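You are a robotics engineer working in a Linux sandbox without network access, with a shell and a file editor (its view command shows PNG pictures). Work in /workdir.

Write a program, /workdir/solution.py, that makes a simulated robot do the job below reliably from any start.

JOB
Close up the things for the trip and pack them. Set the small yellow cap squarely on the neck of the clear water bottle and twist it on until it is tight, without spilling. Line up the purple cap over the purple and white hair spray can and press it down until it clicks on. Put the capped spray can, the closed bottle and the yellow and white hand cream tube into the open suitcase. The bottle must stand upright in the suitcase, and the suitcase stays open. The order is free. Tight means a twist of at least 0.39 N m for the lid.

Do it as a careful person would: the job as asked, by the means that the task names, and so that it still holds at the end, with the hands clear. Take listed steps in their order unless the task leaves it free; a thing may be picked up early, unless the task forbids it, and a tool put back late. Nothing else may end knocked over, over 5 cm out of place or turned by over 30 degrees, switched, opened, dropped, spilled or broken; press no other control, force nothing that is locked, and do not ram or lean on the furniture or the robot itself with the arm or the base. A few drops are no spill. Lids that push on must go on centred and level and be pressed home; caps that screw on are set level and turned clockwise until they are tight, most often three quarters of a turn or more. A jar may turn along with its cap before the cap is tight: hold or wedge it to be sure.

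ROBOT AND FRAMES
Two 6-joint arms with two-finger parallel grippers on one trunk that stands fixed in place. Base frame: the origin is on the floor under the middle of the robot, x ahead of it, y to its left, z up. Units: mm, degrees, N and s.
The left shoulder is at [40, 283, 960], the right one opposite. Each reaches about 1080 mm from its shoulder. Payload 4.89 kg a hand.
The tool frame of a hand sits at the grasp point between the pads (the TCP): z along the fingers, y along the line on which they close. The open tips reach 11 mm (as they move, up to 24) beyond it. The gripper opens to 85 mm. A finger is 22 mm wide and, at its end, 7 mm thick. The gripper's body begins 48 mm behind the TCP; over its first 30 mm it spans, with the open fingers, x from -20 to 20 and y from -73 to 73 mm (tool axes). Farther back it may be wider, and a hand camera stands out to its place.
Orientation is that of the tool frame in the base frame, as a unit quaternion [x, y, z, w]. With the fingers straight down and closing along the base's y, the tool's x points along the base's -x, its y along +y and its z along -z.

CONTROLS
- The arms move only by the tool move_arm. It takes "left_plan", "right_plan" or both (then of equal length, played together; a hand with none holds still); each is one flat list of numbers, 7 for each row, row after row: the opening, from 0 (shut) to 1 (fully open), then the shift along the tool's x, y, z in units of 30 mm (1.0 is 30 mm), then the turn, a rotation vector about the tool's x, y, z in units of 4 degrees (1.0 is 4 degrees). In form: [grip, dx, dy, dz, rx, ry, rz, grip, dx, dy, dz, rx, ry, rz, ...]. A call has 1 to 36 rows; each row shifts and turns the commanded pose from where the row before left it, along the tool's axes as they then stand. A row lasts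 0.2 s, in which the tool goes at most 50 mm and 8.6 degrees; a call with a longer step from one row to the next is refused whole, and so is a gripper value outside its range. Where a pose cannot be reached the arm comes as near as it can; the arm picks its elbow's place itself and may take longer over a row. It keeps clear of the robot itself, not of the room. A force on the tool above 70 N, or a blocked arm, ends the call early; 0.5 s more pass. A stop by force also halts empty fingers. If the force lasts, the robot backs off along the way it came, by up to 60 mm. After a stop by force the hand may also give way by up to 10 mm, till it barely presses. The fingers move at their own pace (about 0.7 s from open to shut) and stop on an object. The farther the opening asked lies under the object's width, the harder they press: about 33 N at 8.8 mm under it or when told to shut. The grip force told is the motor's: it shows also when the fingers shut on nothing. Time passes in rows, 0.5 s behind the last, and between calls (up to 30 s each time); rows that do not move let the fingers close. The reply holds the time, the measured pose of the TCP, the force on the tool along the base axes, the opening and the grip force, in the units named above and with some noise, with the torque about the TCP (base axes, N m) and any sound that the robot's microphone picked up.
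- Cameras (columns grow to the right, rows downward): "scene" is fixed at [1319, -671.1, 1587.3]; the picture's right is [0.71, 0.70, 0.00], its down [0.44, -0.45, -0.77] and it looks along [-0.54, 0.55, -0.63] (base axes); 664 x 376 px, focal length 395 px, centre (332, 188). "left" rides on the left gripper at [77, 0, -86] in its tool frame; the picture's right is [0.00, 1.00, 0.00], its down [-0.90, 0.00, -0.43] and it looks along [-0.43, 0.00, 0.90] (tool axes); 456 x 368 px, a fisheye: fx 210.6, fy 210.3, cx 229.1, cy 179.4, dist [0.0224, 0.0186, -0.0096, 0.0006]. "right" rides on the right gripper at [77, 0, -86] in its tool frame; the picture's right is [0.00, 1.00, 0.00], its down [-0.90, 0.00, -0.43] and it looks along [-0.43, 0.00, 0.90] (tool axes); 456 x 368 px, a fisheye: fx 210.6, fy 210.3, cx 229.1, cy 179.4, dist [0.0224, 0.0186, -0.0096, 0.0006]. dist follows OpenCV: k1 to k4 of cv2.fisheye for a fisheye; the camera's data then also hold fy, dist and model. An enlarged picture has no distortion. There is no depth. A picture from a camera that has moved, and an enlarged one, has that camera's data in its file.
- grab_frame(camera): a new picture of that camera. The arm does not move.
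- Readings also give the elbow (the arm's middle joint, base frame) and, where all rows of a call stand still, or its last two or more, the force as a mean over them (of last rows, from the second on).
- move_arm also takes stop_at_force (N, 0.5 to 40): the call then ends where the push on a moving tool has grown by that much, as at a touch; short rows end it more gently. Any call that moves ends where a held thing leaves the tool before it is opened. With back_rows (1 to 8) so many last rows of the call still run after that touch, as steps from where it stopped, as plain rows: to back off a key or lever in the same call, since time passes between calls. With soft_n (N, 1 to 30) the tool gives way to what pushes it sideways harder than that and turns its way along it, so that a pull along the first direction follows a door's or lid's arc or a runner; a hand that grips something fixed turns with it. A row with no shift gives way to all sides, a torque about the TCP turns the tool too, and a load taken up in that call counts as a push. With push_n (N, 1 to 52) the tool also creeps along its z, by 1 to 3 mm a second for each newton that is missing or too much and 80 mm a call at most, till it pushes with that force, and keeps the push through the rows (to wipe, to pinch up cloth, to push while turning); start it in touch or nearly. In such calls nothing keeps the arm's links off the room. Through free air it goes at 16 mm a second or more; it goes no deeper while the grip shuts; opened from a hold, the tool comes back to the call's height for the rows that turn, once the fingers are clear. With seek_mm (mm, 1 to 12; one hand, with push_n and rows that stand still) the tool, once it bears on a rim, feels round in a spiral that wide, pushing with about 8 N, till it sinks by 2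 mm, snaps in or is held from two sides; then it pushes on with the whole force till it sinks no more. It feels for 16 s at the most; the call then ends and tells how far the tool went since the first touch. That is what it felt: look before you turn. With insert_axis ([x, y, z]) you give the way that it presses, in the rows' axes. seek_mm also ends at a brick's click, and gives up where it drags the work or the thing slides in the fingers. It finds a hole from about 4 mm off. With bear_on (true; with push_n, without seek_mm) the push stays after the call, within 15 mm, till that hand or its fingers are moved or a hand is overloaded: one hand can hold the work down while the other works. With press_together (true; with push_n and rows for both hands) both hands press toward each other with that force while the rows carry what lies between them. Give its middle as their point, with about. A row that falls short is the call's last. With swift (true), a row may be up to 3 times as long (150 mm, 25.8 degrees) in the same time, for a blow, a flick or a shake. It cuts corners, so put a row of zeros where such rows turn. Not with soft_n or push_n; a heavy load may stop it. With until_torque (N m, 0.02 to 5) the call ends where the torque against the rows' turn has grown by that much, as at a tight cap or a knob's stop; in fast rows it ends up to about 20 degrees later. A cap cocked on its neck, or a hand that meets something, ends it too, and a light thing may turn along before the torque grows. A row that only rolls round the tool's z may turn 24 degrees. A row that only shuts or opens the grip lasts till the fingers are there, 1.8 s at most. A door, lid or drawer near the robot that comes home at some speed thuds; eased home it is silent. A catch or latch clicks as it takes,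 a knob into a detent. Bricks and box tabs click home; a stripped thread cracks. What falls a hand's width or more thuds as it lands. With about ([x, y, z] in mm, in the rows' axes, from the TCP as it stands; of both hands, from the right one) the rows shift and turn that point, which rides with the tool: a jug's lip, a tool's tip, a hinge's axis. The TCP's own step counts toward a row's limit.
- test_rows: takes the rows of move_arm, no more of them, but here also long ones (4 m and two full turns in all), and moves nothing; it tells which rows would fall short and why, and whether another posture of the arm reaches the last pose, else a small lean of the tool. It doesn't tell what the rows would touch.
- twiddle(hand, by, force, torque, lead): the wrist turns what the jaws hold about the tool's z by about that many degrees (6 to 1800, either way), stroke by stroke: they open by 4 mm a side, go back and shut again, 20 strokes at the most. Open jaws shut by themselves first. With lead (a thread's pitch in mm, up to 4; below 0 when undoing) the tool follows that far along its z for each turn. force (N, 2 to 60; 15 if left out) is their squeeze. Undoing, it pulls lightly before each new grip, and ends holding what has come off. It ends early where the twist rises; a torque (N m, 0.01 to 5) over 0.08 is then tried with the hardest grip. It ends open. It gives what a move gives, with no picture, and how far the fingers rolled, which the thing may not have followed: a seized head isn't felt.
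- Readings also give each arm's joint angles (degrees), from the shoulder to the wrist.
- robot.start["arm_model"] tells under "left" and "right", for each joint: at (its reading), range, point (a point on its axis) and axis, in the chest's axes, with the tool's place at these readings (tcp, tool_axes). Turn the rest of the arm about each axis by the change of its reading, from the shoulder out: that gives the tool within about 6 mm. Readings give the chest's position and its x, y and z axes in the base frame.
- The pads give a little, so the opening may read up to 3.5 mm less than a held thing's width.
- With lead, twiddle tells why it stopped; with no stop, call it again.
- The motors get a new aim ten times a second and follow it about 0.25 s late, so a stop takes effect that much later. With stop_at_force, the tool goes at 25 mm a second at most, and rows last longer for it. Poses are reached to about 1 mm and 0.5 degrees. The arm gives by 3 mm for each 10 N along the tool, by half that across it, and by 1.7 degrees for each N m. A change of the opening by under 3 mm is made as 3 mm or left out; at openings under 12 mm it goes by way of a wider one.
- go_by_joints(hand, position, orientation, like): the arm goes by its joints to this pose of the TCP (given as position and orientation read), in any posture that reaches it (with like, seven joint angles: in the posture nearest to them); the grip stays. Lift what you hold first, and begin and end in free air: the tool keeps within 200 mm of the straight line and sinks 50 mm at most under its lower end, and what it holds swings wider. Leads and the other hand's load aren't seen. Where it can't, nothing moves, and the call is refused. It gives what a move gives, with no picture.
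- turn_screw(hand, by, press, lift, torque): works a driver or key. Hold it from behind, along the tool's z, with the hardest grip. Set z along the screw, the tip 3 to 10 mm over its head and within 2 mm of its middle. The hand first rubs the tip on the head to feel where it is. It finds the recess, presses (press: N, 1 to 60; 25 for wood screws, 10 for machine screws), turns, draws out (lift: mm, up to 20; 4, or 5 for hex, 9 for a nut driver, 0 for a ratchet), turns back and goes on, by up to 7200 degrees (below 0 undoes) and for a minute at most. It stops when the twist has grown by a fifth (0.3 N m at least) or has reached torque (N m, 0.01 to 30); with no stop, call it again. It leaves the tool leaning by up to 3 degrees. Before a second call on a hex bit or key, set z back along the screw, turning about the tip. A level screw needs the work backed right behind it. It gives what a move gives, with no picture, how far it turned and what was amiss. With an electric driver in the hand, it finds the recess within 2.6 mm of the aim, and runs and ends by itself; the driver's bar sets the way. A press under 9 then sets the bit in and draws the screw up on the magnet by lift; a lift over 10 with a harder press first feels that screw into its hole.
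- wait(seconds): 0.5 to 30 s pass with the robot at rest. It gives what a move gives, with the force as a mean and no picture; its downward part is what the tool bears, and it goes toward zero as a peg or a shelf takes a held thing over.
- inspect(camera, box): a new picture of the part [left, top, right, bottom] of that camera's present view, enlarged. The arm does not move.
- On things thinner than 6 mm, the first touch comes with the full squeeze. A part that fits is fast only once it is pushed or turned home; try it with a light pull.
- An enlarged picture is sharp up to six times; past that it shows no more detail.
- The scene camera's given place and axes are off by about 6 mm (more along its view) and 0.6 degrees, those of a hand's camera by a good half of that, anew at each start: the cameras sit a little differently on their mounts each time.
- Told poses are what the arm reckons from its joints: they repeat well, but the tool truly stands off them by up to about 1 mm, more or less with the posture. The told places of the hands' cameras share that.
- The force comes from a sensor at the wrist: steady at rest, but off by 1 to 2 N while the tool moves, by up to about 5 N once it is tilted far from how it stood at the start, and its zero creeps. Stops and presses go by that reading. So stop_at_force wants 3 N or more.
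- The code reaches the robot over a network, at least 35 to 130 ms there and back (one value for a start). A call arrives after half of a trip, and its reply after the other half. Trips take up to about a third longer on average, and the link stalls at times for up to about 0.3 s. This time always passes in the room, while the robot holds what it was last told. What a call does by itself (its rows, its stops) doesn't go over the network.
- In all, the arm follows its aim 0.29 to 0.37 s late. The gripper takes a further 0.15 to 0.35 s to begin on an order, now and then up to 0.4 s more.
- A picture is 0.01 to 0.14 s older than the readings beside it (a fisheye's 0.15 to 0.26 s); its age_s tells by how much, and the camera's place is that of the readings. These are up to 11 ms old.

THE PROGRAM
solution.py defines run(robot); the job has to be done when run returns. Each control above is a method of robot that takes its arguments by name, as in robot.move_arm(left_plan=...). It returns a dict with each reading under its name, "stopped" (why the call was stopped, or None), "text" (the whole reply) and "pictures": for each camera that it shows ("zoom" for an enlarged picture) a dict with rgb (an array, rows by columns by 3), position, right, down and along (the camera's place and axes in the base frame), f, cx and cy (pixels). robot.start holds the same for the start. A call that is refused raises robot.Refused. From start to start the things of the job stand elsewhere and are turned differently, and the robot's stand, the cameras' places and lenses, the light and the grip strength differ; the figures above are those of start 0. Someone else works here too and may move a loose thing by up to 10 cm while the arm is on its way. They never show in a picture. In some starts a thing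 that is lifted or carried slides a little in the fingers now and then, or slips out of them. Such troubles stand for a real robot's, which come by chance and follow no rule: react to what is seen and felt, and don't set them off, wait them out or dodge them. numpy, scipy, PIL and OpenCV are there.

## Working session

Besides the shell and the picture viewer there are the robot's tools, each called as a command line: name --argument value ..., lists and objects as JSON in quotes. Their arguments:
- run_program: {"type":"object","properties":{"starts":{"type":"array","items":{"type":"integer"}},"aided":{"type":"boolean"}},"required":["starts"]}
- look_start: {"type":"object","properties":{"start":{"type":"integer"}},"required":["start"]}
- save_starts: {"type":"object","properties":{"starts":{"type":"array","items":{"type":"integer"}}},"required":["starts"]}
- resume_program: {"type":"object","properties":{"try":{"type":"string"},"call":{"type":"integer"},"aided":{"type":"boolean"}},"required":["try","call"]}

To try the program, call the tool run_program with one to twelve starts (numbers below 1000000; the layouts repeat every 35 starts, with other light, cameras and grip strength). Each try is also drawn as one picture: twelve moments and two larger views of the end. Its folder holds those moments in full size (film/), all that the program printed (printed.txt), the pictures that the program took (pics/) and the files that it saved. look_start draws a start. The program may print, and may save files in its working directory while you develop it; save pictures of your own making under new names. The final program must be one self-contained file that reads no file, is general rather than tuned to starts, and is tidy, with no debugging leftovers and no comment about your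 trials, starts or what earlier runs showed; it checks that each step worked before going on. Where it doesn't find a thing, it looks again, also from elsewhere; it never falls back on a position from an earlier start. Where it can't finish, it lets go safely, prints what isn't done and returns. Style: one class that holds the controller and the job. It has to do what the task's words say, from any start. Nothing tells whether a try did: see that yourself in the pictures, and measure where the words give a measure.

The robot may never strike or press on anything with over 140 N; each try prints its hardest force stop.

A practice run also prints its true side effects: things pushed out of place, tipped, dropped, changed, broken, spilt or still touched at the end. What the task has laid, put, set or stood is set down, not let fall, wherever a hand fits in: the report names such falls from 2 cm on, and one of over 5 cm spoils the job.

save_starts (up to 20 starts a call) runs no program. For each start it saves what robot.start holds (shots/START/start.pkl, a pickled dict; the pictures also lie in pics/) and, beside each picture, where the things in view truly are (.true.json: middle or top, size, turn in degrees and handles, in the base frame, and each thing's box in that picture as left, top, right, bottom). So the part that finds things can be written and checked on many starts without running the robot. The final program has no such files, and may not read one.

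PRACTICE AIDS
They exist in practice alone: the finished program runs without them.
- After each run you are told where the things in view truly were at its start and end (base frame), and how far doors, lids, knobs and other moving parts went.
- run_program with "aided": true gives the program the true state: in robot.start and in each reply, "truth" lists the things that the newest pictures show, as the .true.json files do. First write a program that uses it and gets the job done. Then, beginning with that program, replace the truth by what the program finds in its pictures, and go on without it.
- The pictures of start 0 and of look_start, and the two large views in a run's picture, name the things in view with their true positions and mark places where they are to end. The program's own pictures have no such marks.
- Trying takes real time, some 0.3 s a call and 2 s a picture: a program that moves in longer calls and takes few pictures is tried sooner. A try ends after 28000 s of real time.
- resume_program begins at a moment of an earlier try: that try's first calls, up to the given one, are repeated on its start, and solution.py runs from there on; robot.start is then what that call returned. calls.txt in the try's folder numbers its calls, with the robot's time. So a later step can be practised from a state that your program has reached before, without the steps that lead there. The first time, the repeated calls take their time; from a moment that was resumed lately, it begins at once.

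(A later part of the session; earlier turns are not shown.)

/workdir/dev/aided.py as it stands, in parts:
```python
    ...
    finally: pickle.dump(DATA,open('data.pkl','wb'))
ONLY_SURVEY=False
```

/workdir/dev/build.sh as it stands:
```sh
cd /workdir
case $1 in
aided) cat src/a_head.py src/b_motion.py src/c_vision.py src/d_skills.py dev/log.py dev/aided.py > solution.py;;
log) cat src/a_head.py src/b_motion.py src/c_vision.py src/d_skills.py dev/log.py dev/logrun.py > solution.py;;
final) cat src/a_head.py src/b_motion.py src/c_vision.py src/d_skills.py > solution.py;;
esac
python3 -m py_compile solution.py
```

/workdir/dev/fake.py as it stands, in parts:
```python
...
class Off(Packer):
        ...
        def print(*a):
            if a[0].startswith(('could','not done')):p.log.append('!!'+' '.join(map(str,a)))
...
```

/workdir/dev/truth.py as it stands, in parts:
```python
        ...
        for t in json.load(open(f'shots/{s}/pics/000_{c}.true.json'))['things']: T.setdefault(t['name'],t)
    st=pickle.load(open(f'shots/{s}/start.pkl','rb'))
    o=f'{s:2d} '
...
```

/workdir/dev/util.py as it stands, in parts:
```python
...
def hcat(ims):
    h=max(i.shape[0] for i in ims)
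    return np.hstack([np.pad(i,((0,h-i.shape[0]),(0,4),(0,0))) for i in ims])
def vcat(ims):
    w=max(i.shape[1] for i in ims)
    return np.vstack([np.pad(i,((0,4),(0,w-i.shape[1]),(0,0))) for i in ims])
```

```bash
cd /workdir
grep -n -B14 -A12 "could not press" runs/015_start24/log.txt | grep -v inspect | cut -c1-230; echo; grep -n -B22 -A10 "cap rests" runs/015_start16/log.txt | grep -v inspect| cut -c1-230;  grep -n -B22 -A6 "cap rests" runs/015_start14/log.txt | grep -v inspect| cut -c1-230
```

```text
62-      TRUTH cap [845.0, 91.0, 1004.0] yaw 126.0 tilt 1
65-    #57 81.6 l n=5  p=[858.0, 63.7, 1001.7] F=[-0.3, 0.2, 0.3] Tz=0.01 w=44.4 g=36.6 q7=130.1 
66-      TRUTH cap [857.0, 65.0, 979.0] yaw 126.0 tilt 0
67-    #58 82.9 l n=2  p=[858.0, 64.1, 986.1] F=[0.0, -0.2, 0.4] Tz=0.0 w=44.4 g=36.7 q7=130.0 
68-      TRUTH cap [857.0, 65.0, 964.0] yaw 126.0 tilt 1
70-    #60 86.8 l n=16 {'stop_at_force': 5} p=[857.8, 64.2, 947.1] F=[-0.3, 0.3, 1.1] Tz=0.02 w=47.3 g=39.8 q7=130.0 ['touch']
71-      TRUTH cap [857.0, 65.0, 925.0] yaw 126.0 tilt 1
72-cap rests at 123.60000000000002
73-    #61 88.4 l n=1  p=[857.8, 64.2, 947.1] F=[-0.2, 0.2, 0.4] Tz=0.02 w=78.0 g=0.1 q7=130.0 
74-    #62 90.5 l n=6  p=[857.1, 65.1, 1018.2] F=[0.2, -0.4, -0.4] Tz=-0.01 w=78.0 g=0.0 q7=130.0 ['left hand out of reach, approached as far as the arm can: row 6 (row 6: joint 3 at its end (1 is at the shoulder); short by 9.0 mm
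75-    #63 91.7 l n=3 {'stop_at_force': 15} p=[855.4, 65.5, 1020.3] F=[0.0, -0.4, -0.4] Tz=-0.02 w=78.0 g=0.1 q7=130.0 ['left hand out of reach, approached as far as the arm can: row 2 (row 2: joint 3 at its end (1 is at the shoul
76:could not press the cap on the can: the left arm fell short
77-    #64 92.7 l n=1  p=[855.4, 65.4, 1020.2] F=[0.2, -0.3, -0.3] Tz=-0.01 w=78.0 g=0.0 q7=130.0 
78-    #65 94.0 l n=4  p=[853.4, 66.3, 1028.4] F=[0.4, -0.4, -0.2] Tz=-0.01 w=78.0 g=0.0 q7=130.0 ['left hand out of reach, approached as far as the arm can: row 2 (row 2: joint 3 at its end (1 is at the shoulder); short by 18.0 m
79-    #66 95.0 l n=3 {'stop_at_force': 15} p=[852.6, 66.8, 1034.8] F=[0.2, 0.0, -0.4] Tz=0.0 w=78.0 g=0.1 q7=129.8 ['left hand out of reach, approached as far as the arm can: row 1 (row 1: joint 3 at its end (1 is at the shoulder
80-trouble in clearing the left hand: the left arm fell short
81-    #67 101.3 l n=27  p=[490.7, 400.7, 1200.8] F=[0.4, -0.3, -0.8] Tz=0.06 w=78.0 g=0.0 q7=-47.1 
82-    #68 grab_frame {'camera': 'left'}
85-    #71 grab_frame {'camera': 'right'}
88-next: screw the lid on the bottle

48-    #42 59.2 l n=31  p=[659.7, -19.9, 902.7] F=[-0.9, -0.9, 0.8] Tz=0.01 w=78.4 g=0.0 q7=-166.2 
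50-    #44 62.4 l n=12  p=[660.2, -20.8, 903.1] F=[-1.3, 0.1, 0.6] Tz=0.0 w=78.4 g=0.0 q7=14.2 
52-    #46 63.7 l n=2  p=[660.4, -19.5, 868.1] F=[-1.1, -0.7, 1.2] Tz=0.02 w=78.4 g=0.1 q7=13.9 
54-    #48 65.3 l n=4  p=[659.3, -19.8, 823.2] F=[-0.6, -0.7, 1.8] Tz=0.0 w=78.4 g=0.0 q7=14.1 
55-    #49 67.5 l n=1  p=[659.3, -19.9, 823.6] F=[-1.1, -0.4, 4.9] Tz=0.0 w=44.8 g=36.1 q7=14.0 
56-    #50 69.7 l n=7  p=[660.3, -20.2, 867.8] F=[-0.5, -0.3, 0.7] Tz=-0.02 w=44.8 g=35.6 q7=13.4 
57-      TRUTH cap [661.0, -20.0, 846.0] yaw -1.0 tilt 1
59-    #52 73.7 l n=16  p=[617.3, 68.9, 1025.5] F=[-1.0, -1.0, 0.7] Tz=-0.01 w=44.8 g=35.5 q7=0.3 
60-      TRUTH cap [618.0, 69.0, 1008.0] yaw -9.0 tilt 0
63-    #55 75.7 l n=5  p=[590.5, 79.2, 1001.9] F=[-1.2, -0.8, -0.3] Tz=0.0 w=44.8 g=35.3 q7=0.3 
64-      TRUTH cap [591.0, 79.0, 984.0] yaw -9.0 tilt 0
65-    #56 76.8 l n=2  p=[591.7, 78.9, 986.0] F=[-1.3, -1.0, 0.9] Tz=0.0 w=44.8 g=35.5 q7=-0.6 
66-      TRUTH cap [592.0, 79.0, 968.0] yaw -9.0 tilt 1
68-    #58 81.0 l n=16 {'stop_at_force': 5} p=[591.9, 78.6, 942.7] F=[-1.1, -0.9, 2.4] Tz=-0.01 w=47.2 g=37.1 q7=-0.5 ['touch']
69-      TRUTH cap [593.0, 78.0, 925.0] yaw -9.0 tilt 1
70:cap rests at 119.10000000000002
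71-    #59 82.5 l n=1  p=[591.9, 78.5, 942.8] F=[-1.2, -0.8, 1.1] Tz=-0.01 w=78.0 g=0.1 q7=-0.5 
72-    #60 84.5 l n=6  p=[591.3, 78.7, 1023.1] F=[-0.7, -0.3, 0.4] Tz=-0.02 w=78.0 g=0.0 q7=-0.2 
73-    #61 86.2 l n=1  p=[591.3, 78.8, 1022.8] F=[-0.9, -0.3, 0.5] Tz=-0.02 w=14.4 g=0.0 q7=-0.2 
74-    #62 87.8 l n=4  p=[591.9, 77.8, 978.6] F=[-1.5, -1.1, 0.9] Tz=0.0 w=14.4 g=0.1 q7=0.1 
75-    #63 89.6 l n=8 {'stop_at_force': 4.0} p=[592.1, 77.7, 970.7] F=[-0.8, 0.1, 1.8] Tz=-0.01 w=14.4 g=0.2 q7=0.1 ['touch']
76-    #64 91.6 l n=6 {'push_n': 20} p=[592.1, 77.6, 969.3] F=[-2.9, -0.1, 19.6] Tz=0.0 w=14.4 g=0.5 q7=0.1 ['heard: snap']
77-    #65 93.3 l n=5  p=[591.9, 78.3, 1020.7] F=[-1.0, -0.9, 1.0] Tz=-0.02 w=14.4 g=0.2 q7=0.1 
78-    #66 94.7 l n=3 {'stop_at_force': 15} p=[592.4, 77.4, 1029.1] F=[-1.0, -0.9, 0.0] Tz=-0.02 w=14.4 g=0.1 q7=0.1 
79-    #67 97.9 l n=12  p=[491.0, 398.8, 1201.6] F=[-0.7, -0.5, -0.2] Tz=0.03 w=14.4 g=0.1 q7=-46.6 
80-    #68 grab_frame {'camera': 'left'}
50-    #44 58.0 l n=32  p=[710.0, 28.4, 905.1] F=[0.0, 0.1, 0.4] Tz=0.01 w=78.4 g=0.0 q7=164.4 
52-    #46 61.1 l n=12  p=[709.5, 30.2, 902.9] F=[0.1, 0.1, 0.5] Tz=0.0 w=78.4 g=0.1 q7=-15.1 
54-    #48 62.3 l n=2  p=[709.9, 30.1, 867.9] F=[0.2, -0.2, 0.6] Tz=0.01 w=78.4 g=0.0 q7=-14.8 
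56-    #50 63.8 l n=4  p=[710.0, 30.2, 823.4] F=[0.1, -0.3, 0.5] Tz=0.0 w=78.4 g=0.0 q7=-15.5 
57-    #51 65.9 l n=1  p=[710.0, 30.1, 823.7] F=[-1.0, 0.2, 4.4] Tz=0.01 w=45.6 g=27.4 q7=-15.5 
58-    #52 68.2 l n=7  p=[709.7, 30.2, 867.7] F=[0.0, 0.0, -0.4] Tz=-0.01 w=45.6 g=27.3 q7=-15.5 
59-      TRUTH cap [710.0, 30.0, 845.0] yaw 0.0 tilt 0
61-    #54 72.8 l n=19  p=[869.3, 143.1, 1025.9] F=[-0.3, -0.1, 0.2] Tz=0.02 w=45.6 g=27.5 q7=0.4 
62-      TRUTH cap [869.0, 143.0, 1006.0] yaw 25.0 tilt 0
65-    #57 74.6 l n=5  p=[842.3, 148.4, 1002.6] F=[-0.1, -0.1, -0.1] Tz=0.0 w=45.6 g=27.3 q7=-0.1 
66-      TRUTH cap [842.0, 149.0, 983.0] yaw 25.0 tilt 0
67-    #58 75.7 l n=2  p=[841.7, 147.8, 986.4] F=[-0.1, -0.2, 0.4] Tz=0.03 w=45.6 g=27.1 q7=-0.1 
68-      TRUTH cap [842.0, 148.0, 967.0] yaw 25.0 tilt 0
70-    #60 79.5 l n=16 {'stop_at_force': 5} p=[842.0, 147.4, 945.1] F=[0.3, 0.2, 1.9] Tz=0.0 w=47.2 g=29.8 q7=-0.1 ['touch']
71-      TRUTH cap [842.0, 148.0, 925.0] yaw 25.0 tilt 0
72:cap rests at 121.39999999999998
73-    #61 80.8 l n=1  p=[842.0, 147.4, 945.1] F=[0.3, 0.0, 0.6] Tz=0.0 w=78.4 g=0.2 q7=-0.1 
74-    #62 82.7 l n=6  p=[841.3, 147.6, 1025.1] F=[0.1, 0.0, -0.2] Tz=-0.01 w=78.4 g=0.0 q7=-0.1 
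75-    #63 84.4 l n=1  p=[841.3, 147.6, 1025.1] F=[0.2, -0.4, -0.5] Tz=-0.02 w=14.4 g=0.1 q7=-0.1 
76-    #64 85.9 l n=4  p=[842.7, 147.1, 978.8] F=[0.1, -0.4, 0.5] Tz=0.01 w=14.0 g=0.0 q7=-0.1 
77-    #65 87.8 l n=8 {'stop_at_force': 4.0} p=[842.8, 147.7, 971.1] F=[0.0, -0.2, 1.6] Tz=0.02 w=14.0 g=0.1 q7=-0.1 ['touch']
78-    #66 89.7 l n=6 {'push_n': 20} p=[842.8, 147.4, 969.4] F=[-2.5, 0.9, 19.6] Tz=0.01 w=14.4 g=0.5 q7=-0.1 ['heard: snap']
```

```bash
cd /workdir && cat > dev/data.py <<'E'
import pickle,cv2,numpy as np,glob
from scipy.spatial.transform import Rotation
def load(d,tags=None):
    D=pickle.load(open(d+'/data.pkl','rb'))
    D=[e for e in D if tags is None or e['tag'] in tags]
    for e in D: e['pic']['rgb']=cv2.imdecode(e['pic']['rgb'],1)
    return D
E
python3 - <<'E'
import sys;sys.path.insert(0,'dev');from data import *
for d in sorted(glob.glob('runs/015_start*')):
    D=load(d,('hold',));out=[];last=None
    for e in D:
        t=e['truth'].get(e['name'])
        if e['name'] not in e['fresh']: out.append(e['name']+' -');continue
        p=Rotation.from_quat(e['tool'][1]).inv().apply(np.array(t['centre'])-e['tool'][0])
        out.append((e['name'] if e['name']!=last else '')+'(%.0f,%.0f,%.0f|%d)'%(*p,t['tilt']));last=e['name']
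    print(d[-2:],' '.join(out))
print(D[0]['truth']['lid'],D[0]['truth']['tube'],D[0]['truth'].keys())
E
```

```text
14 tube(30,-0,45|1) (29,-0,45|1) cap(-0,0,23|0) (0,-0,20|0) (-0,0,19|0) can(26,-0,28|0) (26,0,28|0) bottle(-12,0,-2|0) (-13,-0,-1|0) lid(-0,-0,17|0) (-1,-0,18|0) (-1,0,17|0) bottle(78,1,76|0) (78,1,76|1)
15 tube(34,-0,40|1) (34,-0,40|1) cap(-0,0,22|1) (0,0,22|0) (0,1,21|1) can(25,0,29|0) (25,-0,28|0) lid(-0,0,19|0) (0,-0,18|0) (0,-0,19|0) bottle(77,0,75|1) (78,-1,75|0)
16 tube(35,-0,40|0) (35,0,40|1) cap(-1,0,22|1) (-1,0,18|0) (-0,0,18|1) can(26,-0,28|1) (28,0,29|3) lid(0,0,17|1) (-0,0,18|0) (-0,-0,17|0) bottle(78,-1,74|1) (79,-1,74|1)
17 tube(36,0,39|0) (36,-0,39|0) cap(4,0,19|0) (4,-1,19|0) (-1,0,22|1) (-1,0,22|1) (-1,-0,22|0) can(25,0,27|0) (26,-0,28|0) lid(-0,-0,18|0) (0,-0,18|0) (0,0,18|0) bottle(77,0,74|0) (77,0,74|0)
18 tube(35,-0,40|0) (35,0,40|0) cap(0,0,22|0) (0,-0,21|0) (-0,-1,21|0) can(25,-0,27|1) (25,-0,27|1) lid(-0,0,19|1) (-0,-0,19|1) (0,0,19|1) bottle(77,0,74|1) (77,-0,74|0)
19 tube(34,0,40|1) (35,-0,40|1) lid(-0,-1,18|1) (-0,0,18|1) (-0,0,19|0) bottle(76,-1,75|1) (77,-1,75|1) can(17,0,22|1) (17,0,22|0) cap(1,0,22|0) (1,0,22|1) (1,-0,22|0) can(50,-1,53|1) (50,-1,53|0)
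20 tube(34,0,39|1) (35,-0,39|1) cap(-0,-0,22|1) (1,0,23|0) (1,0,22|1) can(25,-0,28|1) (25,0,27|0) bottle(-12,-0,-1|1) (-12,0,-1|1) lid(-1,0,18|0) (-0,0,18|0) (-0,0,18|0) bottle(78,-1,74|0) (78,-1,74|0)
21 tube(35,-0,39|0) (35,-0,40|0) cap(-0,-0,22|0) (0,0,22|0) (1,1,23|0) can(25,0,28|0) (25,0,28|0) lid(2,-0,22|1) (3,0,22|0) (1,0,18|0) (-0,-0,18|0) (-0,-0,19|0) bottle(77,0,74|0) (78,1,75|0)
22 tube(36,-0,39|1) (35,-0,39|0) cap(-1,-0,22|0) (-0,-0,22|0) (0,0,22|0) can(24,0,27|1) (25,0,26|0) lid(0,-0,18|0) (-1,1,18|0) (-1,1,18|0) bottle(78,-1,74|1) (77,-1,73|1)
23 cap(-0,-1,23|0) (-1,-1,22|0) (-0,-1,22|0) can(52,-0,41|0) (52,0,42|0) tube(34,0,40|0) (35,1,41|0) lid(-0,0,19|1) (-0,-0,19|0) (-0,-0,18|0) bottle(77,-0,74|0) (78,-0,74|0)
24 tube(35,0,39|1) (35,0,39|1) cap(-0,0,22|0) (-2,1,22|1) (-1,0,22|1) lid(0,0,19|0) (-0,0,18|0) (0,0,19|0) bottle(78,0,74|1) (77,-0,74|0)
25 tube(35,-1,40|1) (35,-1,40|1) cap(-0,-0,22|1) (0,-0,21|0) (-0,-0,22|0) can(-50,0,52|0) (-50,0,53|1) lid(1,0,22|1) (1,0,22|0) (-0,-1,18|0) (-1,1,18|0) (0,1,18|0) bottle(76,-1,75|0) (76,-1,74|0)
{'name': 'lid', 'centre': [740.0, -230.0, 786.0], 'size': [32.0, 32.0, 13.0], 'yaw': 0.0, 'tilt': 0, 'foot_top_z': [780.0, 793.0]} {'name': 'hand cream tube', 'centre': [908.0, 204.0, 880.0], 'size': [62.0, 40.0, 140.0], 'yaw': 32.0, 'tilt': 1, 'foot_top_z': [810.0, 950.0]} dict_keys(['bottle', 'can', 'weekend case', 'tube', 'hair spray button', 'lid', 'left hasp', 'cap', 'iron heat dial', 'iron', 'silicone iron rest'])
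```

```bash
cd /workdir && sed -i 's/^ONLY_SURVEY=False/ONLY_SURVEY=True/' dev/aided.py && bash dev/build.sh aided && python3 - <<'E'
import sys;sys.path.insert(0,'dev');from data import *;from util import *
D=load('runs/015_start19',('survey',))
ims=[e['pic']['rgb'][...,::-1] for e in D]
for e in D: print(e['hand'],round(e['pic']['f']),e['pic']['rgb'].shape)
cv2.imwrite('view/m.png',cv2.resize(vcat([hcat(ims[i:i+3]) for i in (0,3,6,9)]),None,fx=.85,fy=.85,interpolation=cv2.INTER_AREA))
E
```

```text
left 211 (368, 456, 3)
left 388 (456, 456, 3)
left 324 (456, 456, 3)
right 211 (368, 456, 3)
right 322 (456, 456, 3)
right 415 (456, 456, 3)
left 211 (368, 456, 3)
left 217 (456, 456, 3)
left 317 (456, 456, 3)
right 211 (368, 456, 3)
right 309 (456, 456, 3)
right 321 (456, 456, 3)
```

View /workdir/view/m.png

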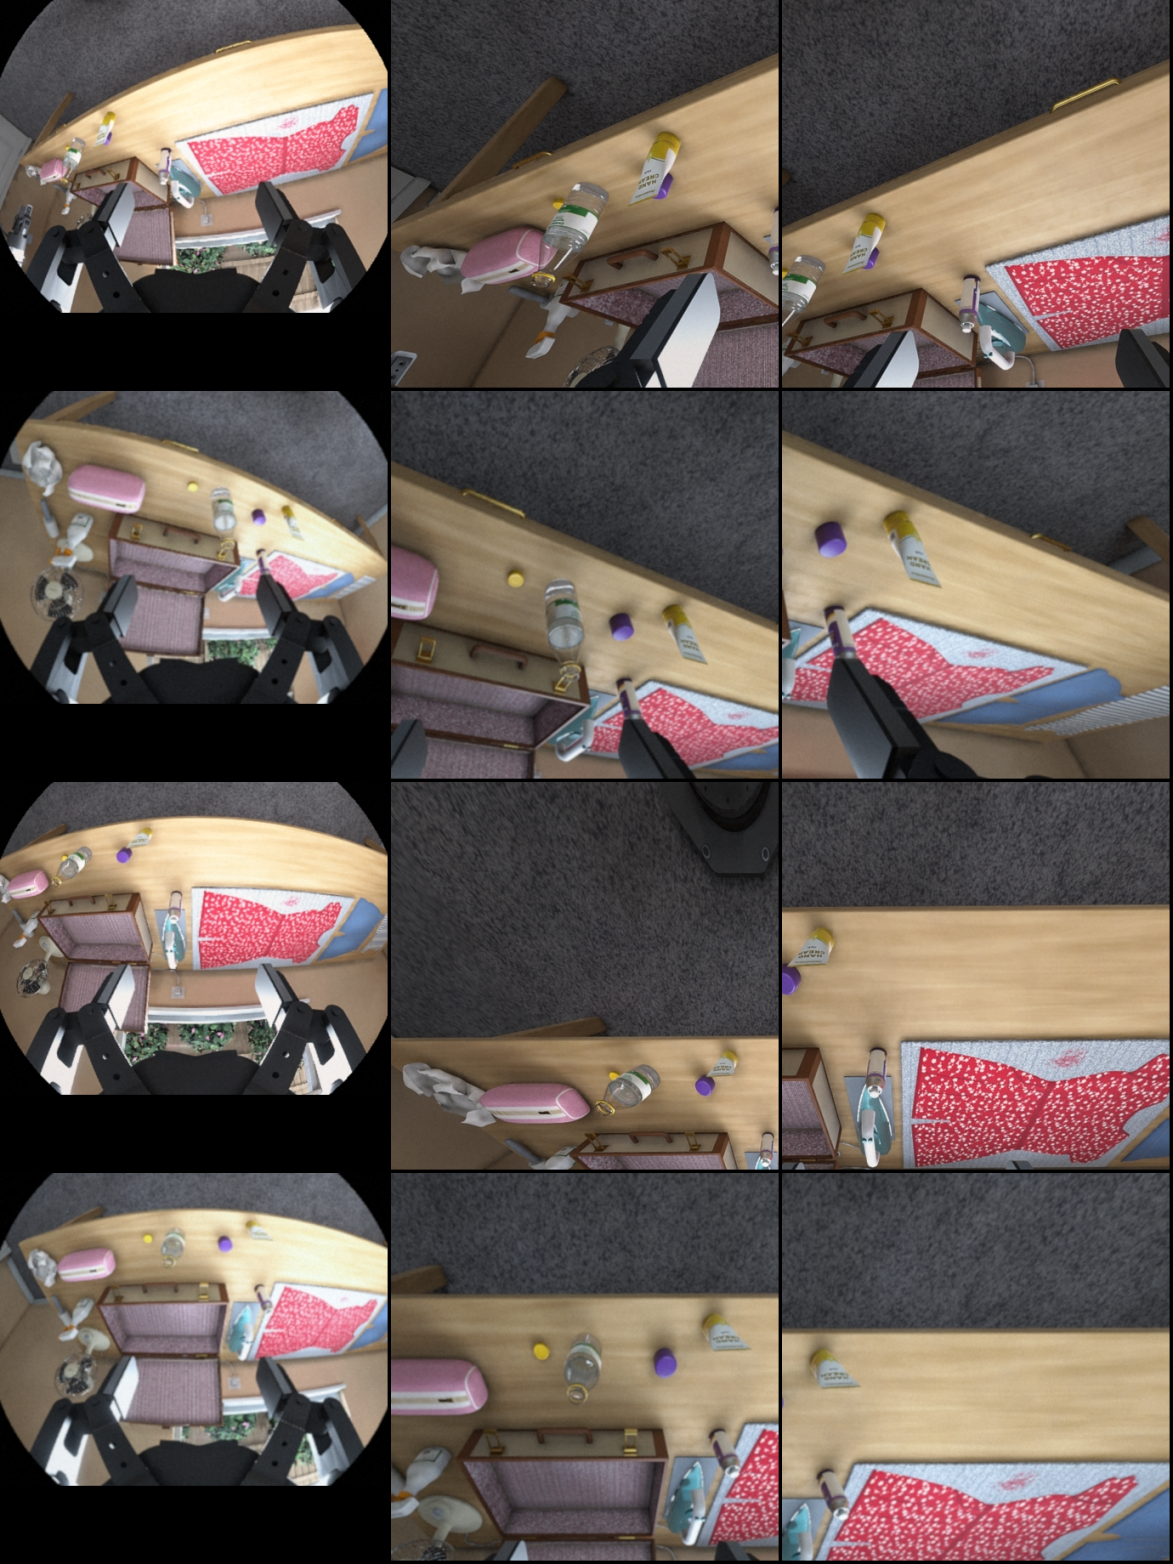

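run_program --starts '[4,39]' --aided true

```text
start 4: the program ran to its end; ended at 15 s after 19 calls; force stops 0; side effects: none; picture: runs/016_start4/film.png
truly, at the start (base frame, mm): water bottle middle [631.0, -147.0, 886.0], turned 178.0 degrees; hair spray can middle [822.0, 227.0, 857.0], turned -165.0 degrees; weekend case top [995.0, -280.0, 786.0], turned 179.0 degrees; hand cream tube middle [638.0, 80.0, 850.0], turned -62.0 degrees; case lid middle [756.0, -276.0, 1062.0], turned to 102.0 degrees (shut 0.0, open 102.0); hair spray button middle [822.0, 227.0, 931.0], slid to -0.0 (shut 0.0, open 3.0); lid middle [690.0, -280.0, 786.0], turned 0.0 degrees
truly, at the end (base frame, mm): water bottle middle [631.0, -147.0, 886.0], turned 178.0 degrees; hair spray can middle [822.0, 227.0, 857.0], turned -165.0 degrees; weekend case top [995.0, -280.0, 786.0], turned 179.0 degrees; hand cream tube middle [638.0, 80.0, 850.0], turned -62.0 degrees; case lid middle [756.0, -276.0, 1062.0], turned to 102.0 degrees (shut 0.0, open 102.0)
truly, parts that move: case lid turns from 0 (shut) to 102 (open) degrees: 102 at the start, 102 to 102 on the way, 102 at the end; hair spray button slides from 0 (shut) to 3 (open) mm: -0 at the start, -0 to -0 on the way, -0 at the end

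start 39: the program ran to its end; ended at 15 s after 19 calls; force stops 0; side effects: none; picture: runs/016_start39/film.png
truly, at the start (base frame, mm): water bottle middle [631.0, -147.0, 886.0], turned 178.0 degrees; hair spray can middle [822.0, 227.0, 857.0], turned -165.0 degrees; weekend case top [995.0, -280.0, 786.0], turned 179.0 degrees; hand cream tube middle [638.0, 80.0, 850.0], turned -62.0 degrees; case lid middle [756.0, -276.0, 1062.0], turned to 102.0 degrees (shut 0.0, open 102.0); hair spray button middle [822.0, 227.0, 931.0], slid to -0.0 (shut 0.0, open 3.0); lid middle [690.0, -280.0, 786.0], turned 0.0 degrees
truly, at the end (base frame, mm): water bottle middle [631.0, -147.0, 886.0], turned 178.0 degrees; hair spray can middle [822.0, 227.0, 857.0], turned -165.0 degrees; weekend case top [995.0, -280.0, 786.0], turned 179.0 degrees; hand cream tube middle [638.0, 80.0, 850.0], turned -62.0 degrees; case lid middle [756.0, -276.0, 1062.0], turned to 102.0 degrees (shut 0.0, open 102.0)
truly, parts that move: case lid turns from 0 (shut) to 102 (open) degrees: 102 at the start, 102 to 102 on the way, 102 at the end; hair spray button slides from 0 (shut) to 3 (open) mm: -0 at the start, -0 to -0 on the way, -0 at the end
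```

```bash
cd /workdir && python3 - <<'E'
import sys;sys.path.insert(0,'dev');from data import *;from util import *
D=load('runs/016_start4',('survey',))
ims=[e['pic']['rgb'][...,::-1] for e in D]
cv2.imwrite('view/m.png',vcat([hcat([ims[0],ims[3],ims[6]]),hcat([ims[9],cv2.imread('shots/4/pics/000_scene.png')])]))
E
```

```text
(no output)
```

View /workdir/view/m.png

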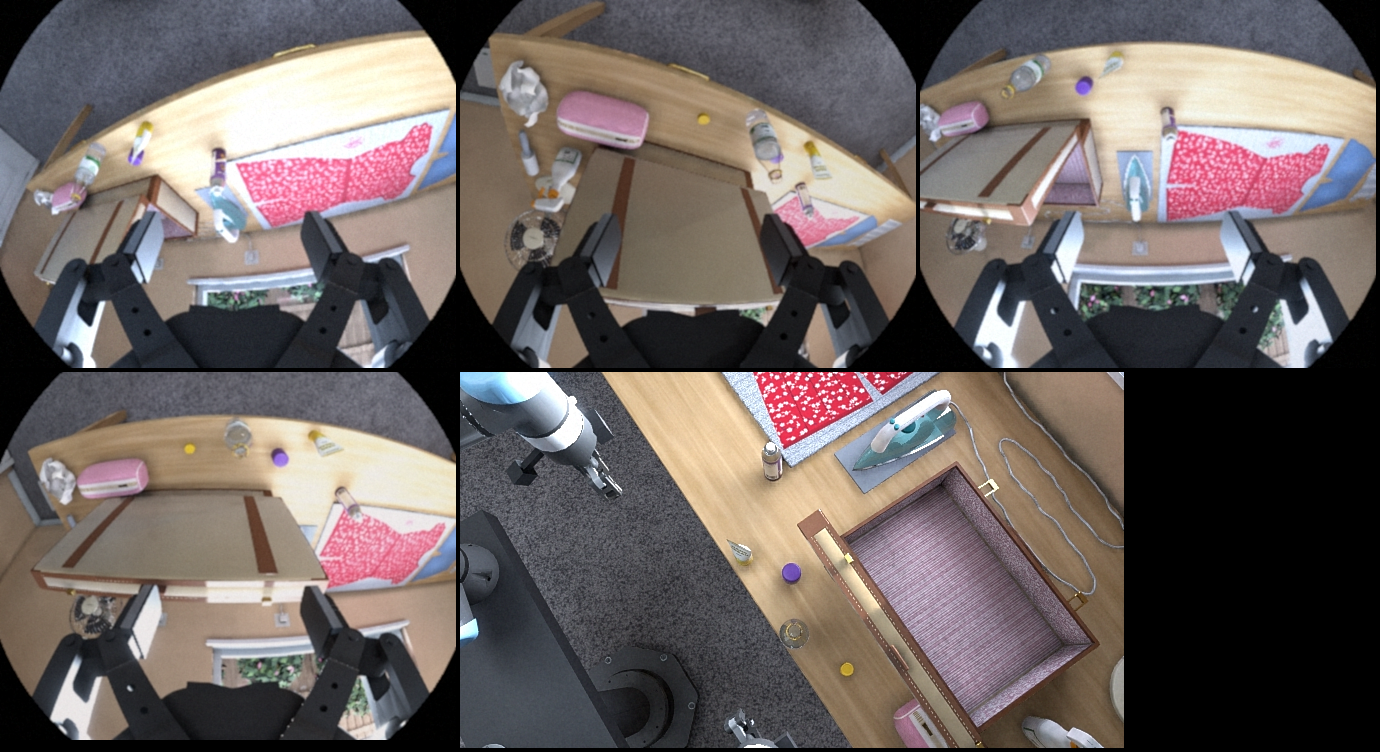

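```bash
cd /workdir && cat > dev/col.py <<'E'
import sys;sys.path.insert(0,'dev');from data import *;from util import *
import matplotlib
E
python3 -c "import matplotlib;print(matplotlib.__version__)"; python3 - <<'E'
import sys;sys.path.insert(0,'dev');from data import *;from util import *
# close views of each thing
rows=[]
for s in (14,17,19,22):
    D=load(f'runs/015_start{s}',('sight','top','pin1','hold'))
    pick=[]
    for tag,name,k in (('sight','tube',0),('sight','tube',1),('pin1','cap',0),('top','can',0),('sight','can',1),('pin1','lid',0),('sight','bottle',1),('top','bottle',0),('sight','bottle',-2),('sight','bottle',-1)):
        c=[e for e in D if e['tag']==tag and e['name']==name]
        pick.append(cv2.resize(c[k]['pic']['rgb'][...,::-1],(190,190),interpolation=cv2.INTER_AREA))
    rows.append(hcat(pick))
cv2.imwrite('view/m.png',vcat(rows))
E
```

```text
Traceback (most recent call last):
  File "<string>", line 1, in <module>
    import matplotlib;print(matplotlib.__version__)
    ^^^^^^^^^^^^^^^^^
ModuleNotFoundError: No module named 'matplotlib'
```

View /workdir/view/m.png

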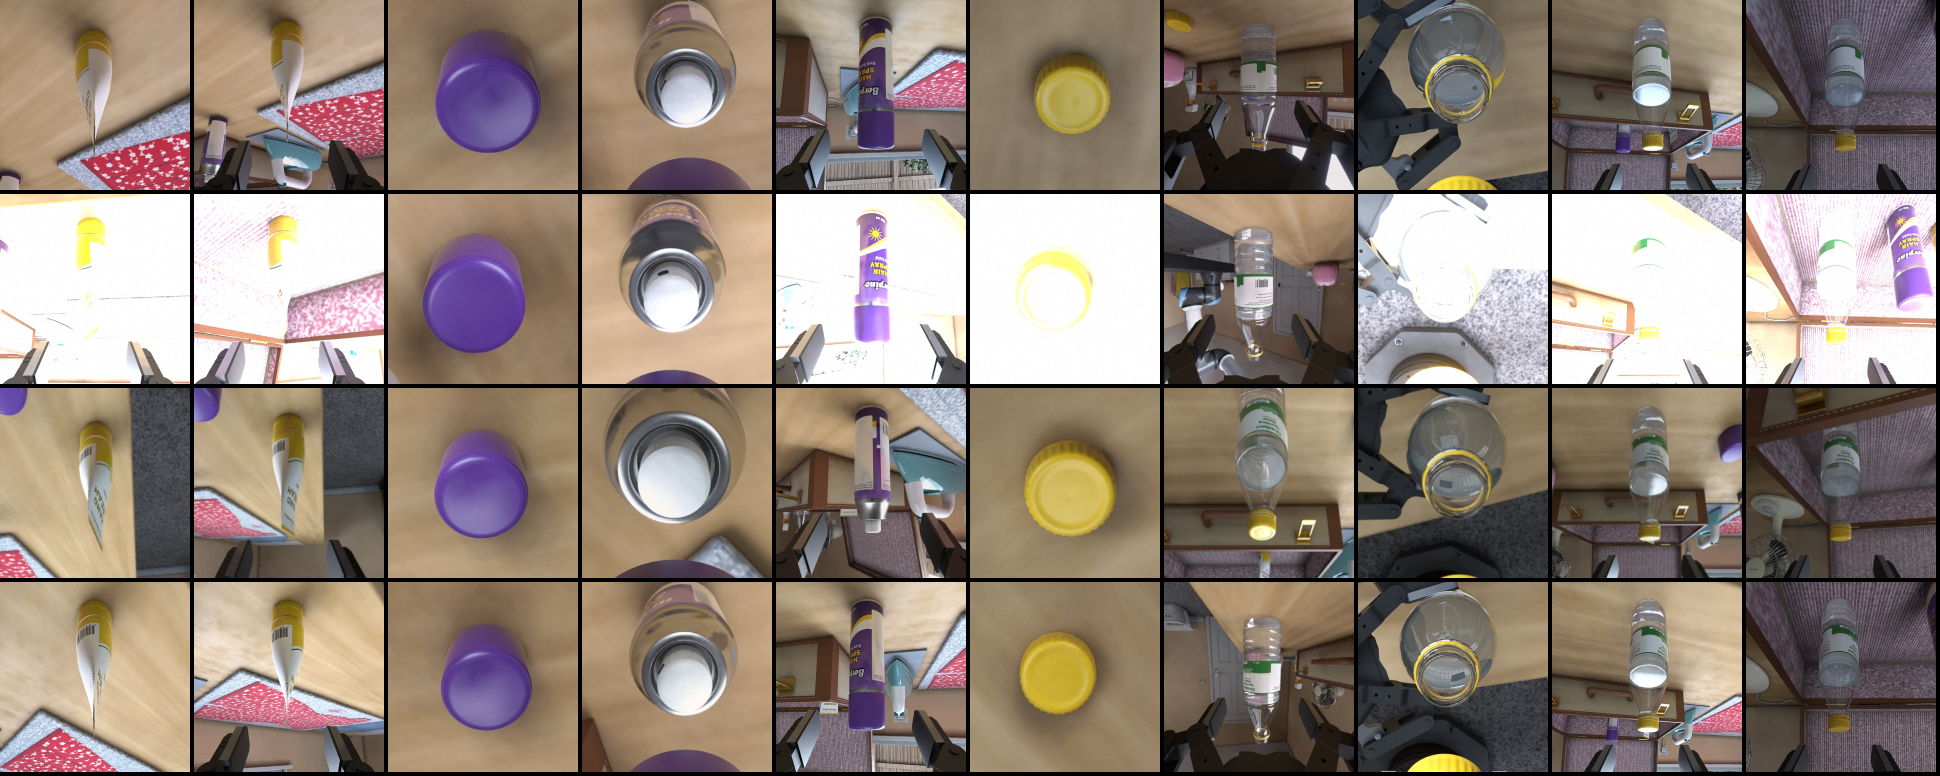

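```bash
cd /workdir && python3 - <<'E'
import sys;sys.path.insert(0,'dev');from data import *;from util import *
for d in sorted(glob.glob('runs/01[56]_start*')):
    D=load(d)
    for h in('left','right'):
        z=[e['pic']['rgb'] for e in D if e['hand']==h and 'model' not in e['pic']]
        f=[e['pic']['rgb'] for e in D if e['hand']==h and 'model' in e['pic']]
        print(d[-2:],h[0],'zoom mean',' '.join('%d'%i.mean() for i in z[:14]),'| sat %.2f'%np.mean([(i.max(-1)>250).mean() for i in z]),'| fish',' '.join('%d'%i.mean() for i in f[:6]),'sat %.2f'%np.mean([(i.max(-1)>250).mean() for i in f]))
D=load('runs/015_start17',('survey',))
ims=[e['pic']['rgb'][...,::-1] for e in D]
cv2.imwrite('view/m.png',cv2.resize(vcat([hcat(ims[0:6]+[cv2.imread('runs/015_start17/pics/000_left.png')]),hcat(ims[6:]+[cv2.imread('runs/015_start17/pics/000_right.png')])]),None,fx=.5,fy=.5,interpolation=cv2.INTER_AREA))
E
```

```text
14 l zoom mean 78 91 66 114 142 129 67 73 96 113 99 95 84 94 | sat 0.00 | fish 102 116 111 72 101 97 sat 0.02
14 r zoom mean 91 101 89 121 95 108 99 105 134 121 88 88 97 91 | sat 0.01 | fish 109 116 101 106 104 107 sat 0.04
15 l zoom mean 95 117 73 124 95 126 140 123 121 111 115 158 124 83 | sat 0.01 | fish 121 134 125 119 128 131 sat 0.15
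15 r zoom mean 103 112 106 149 175 154 84 95 117 106 111 150 132 83 | sat 0.01 | fish 119 123 126 94 123 117 sat 0.07
16 l zoom mean 90 102 63 108 87 93 121 103 103 84 99 129 94 80 | sat 0.00 | fish 116 101 105 106 106 106 sat 0.02
16 r zoom mean 82 100 91 110 126 79 82 97 86 98 137 121 79 90 | sat 0.00 | fish 96 114 117 84 88 102 sat 0.04
17 l zoom mean 97 112 75 140 91 115 149 139 100 109 131 93 112 117 | sat 0.01 | fish 126 130 116 126 114 124 sat 0.13
17 r zoom mean 234 240 239 248 244 233 236 229 233 232 238 232 247 233 | sat 0.76 | fish 219 223 215 213 217 217 sat 0.73
18 l zoom mean 97 110 68 125 82 102 110 104 114 88 126 158 124 81 | sat 0.01 | fish 116 115 102 104 108 115 sat 0.01
18 r zoom mean 113 132 111 151 173 168 112 112 130 111 125 195 164 97 | sat 0.11 | fish 122 138 129 135 116 120 sat 0.12
19 l zoom mean 82 101 72 117 82 109 83 86 104 79 96 116 111 121 | sat 0.00 | fish 118 122 110 115 118 119 sat 0.07
19 r zoom mean 90 109 93 122 135 116 85 94 107 128 123 107 83 75 | sat 0.00 | fish 105 119 113 106 110 101 sat 0.03
20 l zoom mean 92 112 65 111 87 108 115 103 102 76 84 124 86 79 | sat 0.01 | fish 119 115 116 104 101 76 sat 0.05
20 r zoom mean 82 101 81 123 136 116 69 85 102 79 89 110 102 75 | sat 0.00 | fish 108 104 124 93 94 101 sat 0.01
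21 l zoom mean 96 109 66 123 81 110 128 125 117 95 120 149 113 76 | sat 0.01 | fish 113 117 117 103 107 99 sat 0.06
21 r zoom mean 80 99 90 113 163 128 72 82 91 81 100 137 124 69 | sat 0.00 | fish 102 108 105 79 91 96 sat 0.02
22 l zoom mean 86 118 76 122 88 115 123 111 108 96 90 135 91 91 | sat 0.00 | fish 114 124 123 120 117 120 sat 0.10
22 r zoom mean 105 120 105 135 170 158 78 102 123 99 111 130 122 89 | sat 0.02 | fish 117 127 126 104 109 124 sat 0.07
23 l zoom mean 88 108 73 128 112 98 102 89 108 134 107 83 109 79 | sat 0.01 | fish 105 114 114 105 113 107 sat 0.05
23 r zoom mean 80 100 85 123 90 99 135 109 77 80 95 122 115 78 | sat 0.00 | fish 95 106 98 99 86 89 sat 0.01
24 l zoom mean 95 109 76 114 144 122 81 78 95 133 115 114 93 111 | sat 0.01 | fish 112 114 113 88 106 119 sat 0.03
24 r zoom mean 93 102 96 132 88 113 96 112 120 138 117 93 82 89 | sat 0.01 | fish 101 125 104 104 106 120 sat 0.06
25 l zoom mean 86 96 75 119 85 98 119 111 111 95 129 140 124 79 | sat 0.01 | fish 116 103 108 106 111 112 sat 0.06
25 r zoom mean 85 95 81 105 135 121 66 78 92 88 91 117 126 64 | sat 0.00 | fish 106 95 123 82 94 89 sat 0.01
39 l zoom mean 76 97 69 113 | sat 0.00 | fish 103 106 sat 0.01
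39 r zoom mean 91 108 88 114 | sat 0.01 | fish 101 118 sat 0.08
t4 l zoom mean 91 115 77 139 | sat 0.02 | fish 129 124 sat 0.11
t4 r zoom mean 86 98 89 123 | sat 0.00 | fish 94 118 sat 0.00
```

View /workdir/view/m.png

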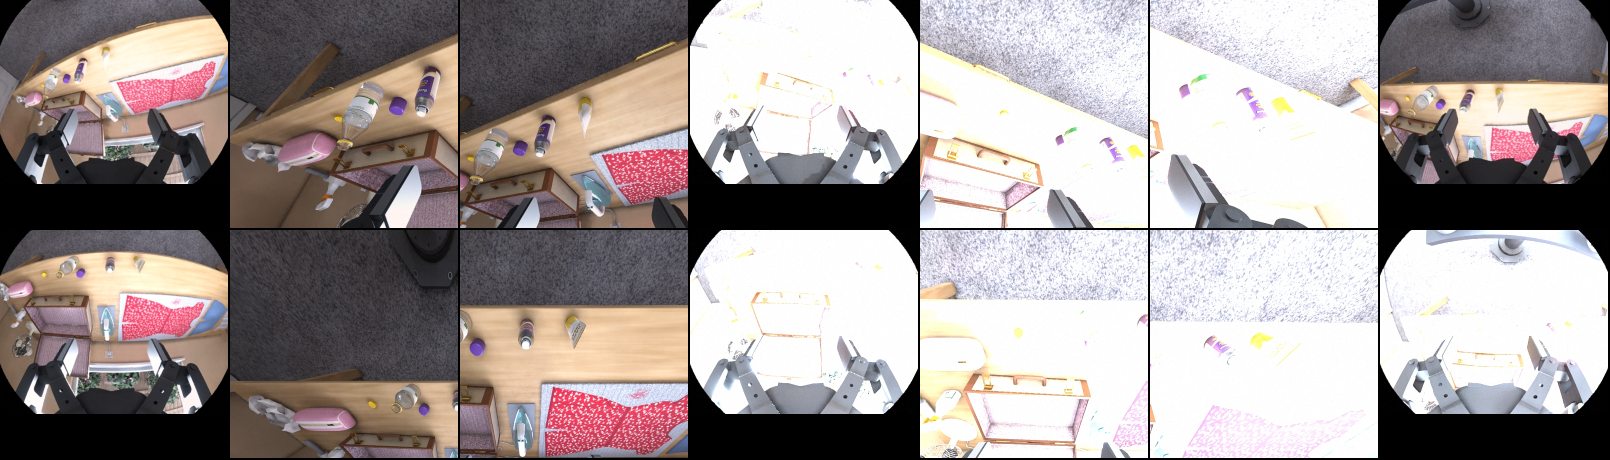

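```bash
cd /workdir && python3 - <<'E'
import cv2,numpy as np,sys
sys.path.insert(0,'dev');from util import *
import pickle
ims=[]
for s in range(40):
    S=pickle.load(open(f'shots/{s}/start.pkl','rb'))['pictures']
    o=[]
    for c in('scene','left','right'):
        i=S[c]['rgb'];g=i.mean(-1)[20:200,100:356] if c!='scene' else i.mean(-1)
        o.append('%s m%3d sat%.2f sh%4.1f'%(c[0],g.mean(),(g>245).mean(),np.abs(cv2.Laplacian(g,cv2.CV_64F)).mean()))
    print(s,' | '.join(o), list(S) if len(S)!=3 else '')
    t=hcat([cv2.resize(S[c]['rgb'][...,::-1],(114,92),interpolation=cv2.INTER_AREA) for c in('scene','left','right')]);cv2.putText(t,str(s),(2,12),0,.5,(0,255,0));ims.append(t)
cv2.imwrite('view/m.png',vcat([hcat(ims[i:i+5]) for i in range(0,40,5)]))
E
```

```text
0 s m109 sat0.02 sh30.1 | l m117 sat0.01 sh 8.9 | r m108 sat0.00 sh 7.9 
1 s m108 sat0.02 sh31.2 | l m136 sat0.01 sh 5.4 | r m128 sat0.05 sh11.5 
2 s m 95 sat0.02 sh19.6 | l m 95 sat0.00 sh 9.6 | r m 87 sat0.00 sh 6.5 
3 s m102 sat0.02 sh13.6 | l m111 sat0.00 sh 9.2 | r m104 sat0.00 sh 4.9 
4 s m112 sat0.02 sh24.2 | l m115 sat0.00 sh 5.8 | r m 98 sat0.00 sh 5.3 
5 s m 95 sat0.01 sh16.9 | l m 91 sat0.00 sh 8.1 | r m 98 sat0.00 sh 6.5 
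6 s m 94 sat0.01 sh14.1 | l m118 sat0.00 sh 9.0 | r m103 sat0.00 sh 4.9 
7 s m 94 sat0.03 sh25.4 | l m113 sat0.00 sh 6.3 | r m106 sat0.00 sh 6.1 
8 s m 90 sat0.02 sh14.4 | l m111 sat0.00 sh10.9 | r m 93 sat0.00 sh 7.5 
9 s m 87 sat0.00 sh27.3 | l m122 sat0.03 sh11.8 | r m 95 sat0.00 sh10.7 
10 s m103 sat0.03 sh36.9 | l m133 sat0.04 sh11.8 | r m 98 sat0.00 sh 5.8 
11 s m 78 sat0.00 sh23.7 | l m114 sat0.00 sh 5.4 | r m108 sat0.00 sh 7.2 
12 s m 90 sat0.02 sh26.8 | l m127 sat0.00 sh10.1 | r m111 sat0.00 sh 7.9 
13 s m105 sat0.03 sh25.7 | l m134 sat0.00 sh 8.2 | r m116 sat0.00 sh 7.3 
14 s m 92 sat0.00 sh22.5 | l m103 sat0.00 sh 8.2 | r m115 sat0.00 sh 9.5 
15 s m107 sat0.00 sh18.4 | l m147 sat0.05 sh 6.0 | r m117 sat0.00 sh 5.8 
16 s m103 sat0.03 sh33.3 | l m104 sat0.00 sh 6.7 | r m107 sat0.00 sh 8.5 
17 s m116 sat0.04 sh42.0 | l m121 sat0.00 sh 8.1 | r m247 sat0.88 sh 5.5 
18 s m108 sat0.03 sh30.0 | l m131 sat0.00 sh 4.6 | r m127 sat0.00 sh 8.7 
19 s m107 sat0.04 sh27.4 | l m 85 sat0.00 sh 7.4 | r m119 sat0.00 sh 4.8 
20 s m 82 sat0.00 sh22.8 | l m110 sat0.00 sh 7.5 | r m102 sat0.00 sh 3.0 
21 s m 86 sat0.01 sh27.2 | l m126 sat0.00 sh 4.8 | r m108 sat0.00 sh 6.4 
22 s m 98 sat0.01 sh20.9 | l m154 sat0.00 sh 4.9 | r m133 sat0.01 sh10.8 
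23 s m 81 sat0.00 sh23.8 | l m128 sat0.00 sh 7.0 | r m103 sat0.00 sh 9.0 
24 s m 91 sat0.01 sh14.0 | l m109 sat0.00 sh 6.3 | r m118 sat0.00 sh 9.4 
25 s m 88 sat0.00 sh12.4 | l m 99 sat0.00 sh 7.5 | r m 93 sat0.00 sh 6.0 
26 s m 85 sat0.00 sh24.9 | l m 93 sat0.00 sh 9.7 | r m114 sat0.00 sh 8.0 
27 s m105 sat0.04 sh19.6 | l m114 sat0.00 sh 8.3 | r m 92 sat0.00 sh 4.8 
28 s m 94 sat0.02 sh24.1 | l m124 sat0.02 sh 7.9 | r m102 sat0.00 sh 9.2 
29 s m 89 sat0.00 sh34.0 | l m108 sat0.00 sh10.4 | r m100 sat0.00 sh 6.2 
30 s m103 sat0.03 sh23.0 | l m 91 sat0.00 sh 9.1 | r m109 sat0.00 sh 4.0 
31 s m 96 sat0.00 sh18.6 | l m137 sat0.08 sh 5.5 | r m134 sat0.03 sh13.2 
32 s m 77 sat0.00 sh34.1 | l m118 sat0.00 sh 5.4 | r m 95 sat0.00 sh 5.3 
33 s m 86 sat0.01 sh22.6 | l m100 sat0.00 sh 9.6 | r m 95 sat0.00 sh 6.5 
34 s m 91 sat0.03 sh13.9 | l m108 sat0.00 sh 4.1 | r m 94 sat0.00 sh 4.7 
35 s m 98 sat0.03 sh16.2 | l m126 sat0.00 sh 5.2 | r m 99 sat0.00 sh 9.6 
36 s m 95 sat0.02 sh15.6 | l m103 sat0.00 sh 6.2 | r m 95 sat0.00 sh 8.2 
37 s m 86 sat0.01 sh26.7 | l m118 sat0.00 sh10.1 | r m119 sat0.00 sh 8.6 
38 s m 88 sat0.01 sh18.6 | l m126 sat0.00 sh 8.2 | r m104 sat0.00 sh 5.4 
39 s m 87 sat0.01 sh16.7 | l m111 sat0.00 sh 7.9 | r m 94 sat0.00 sh 7.7 
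```

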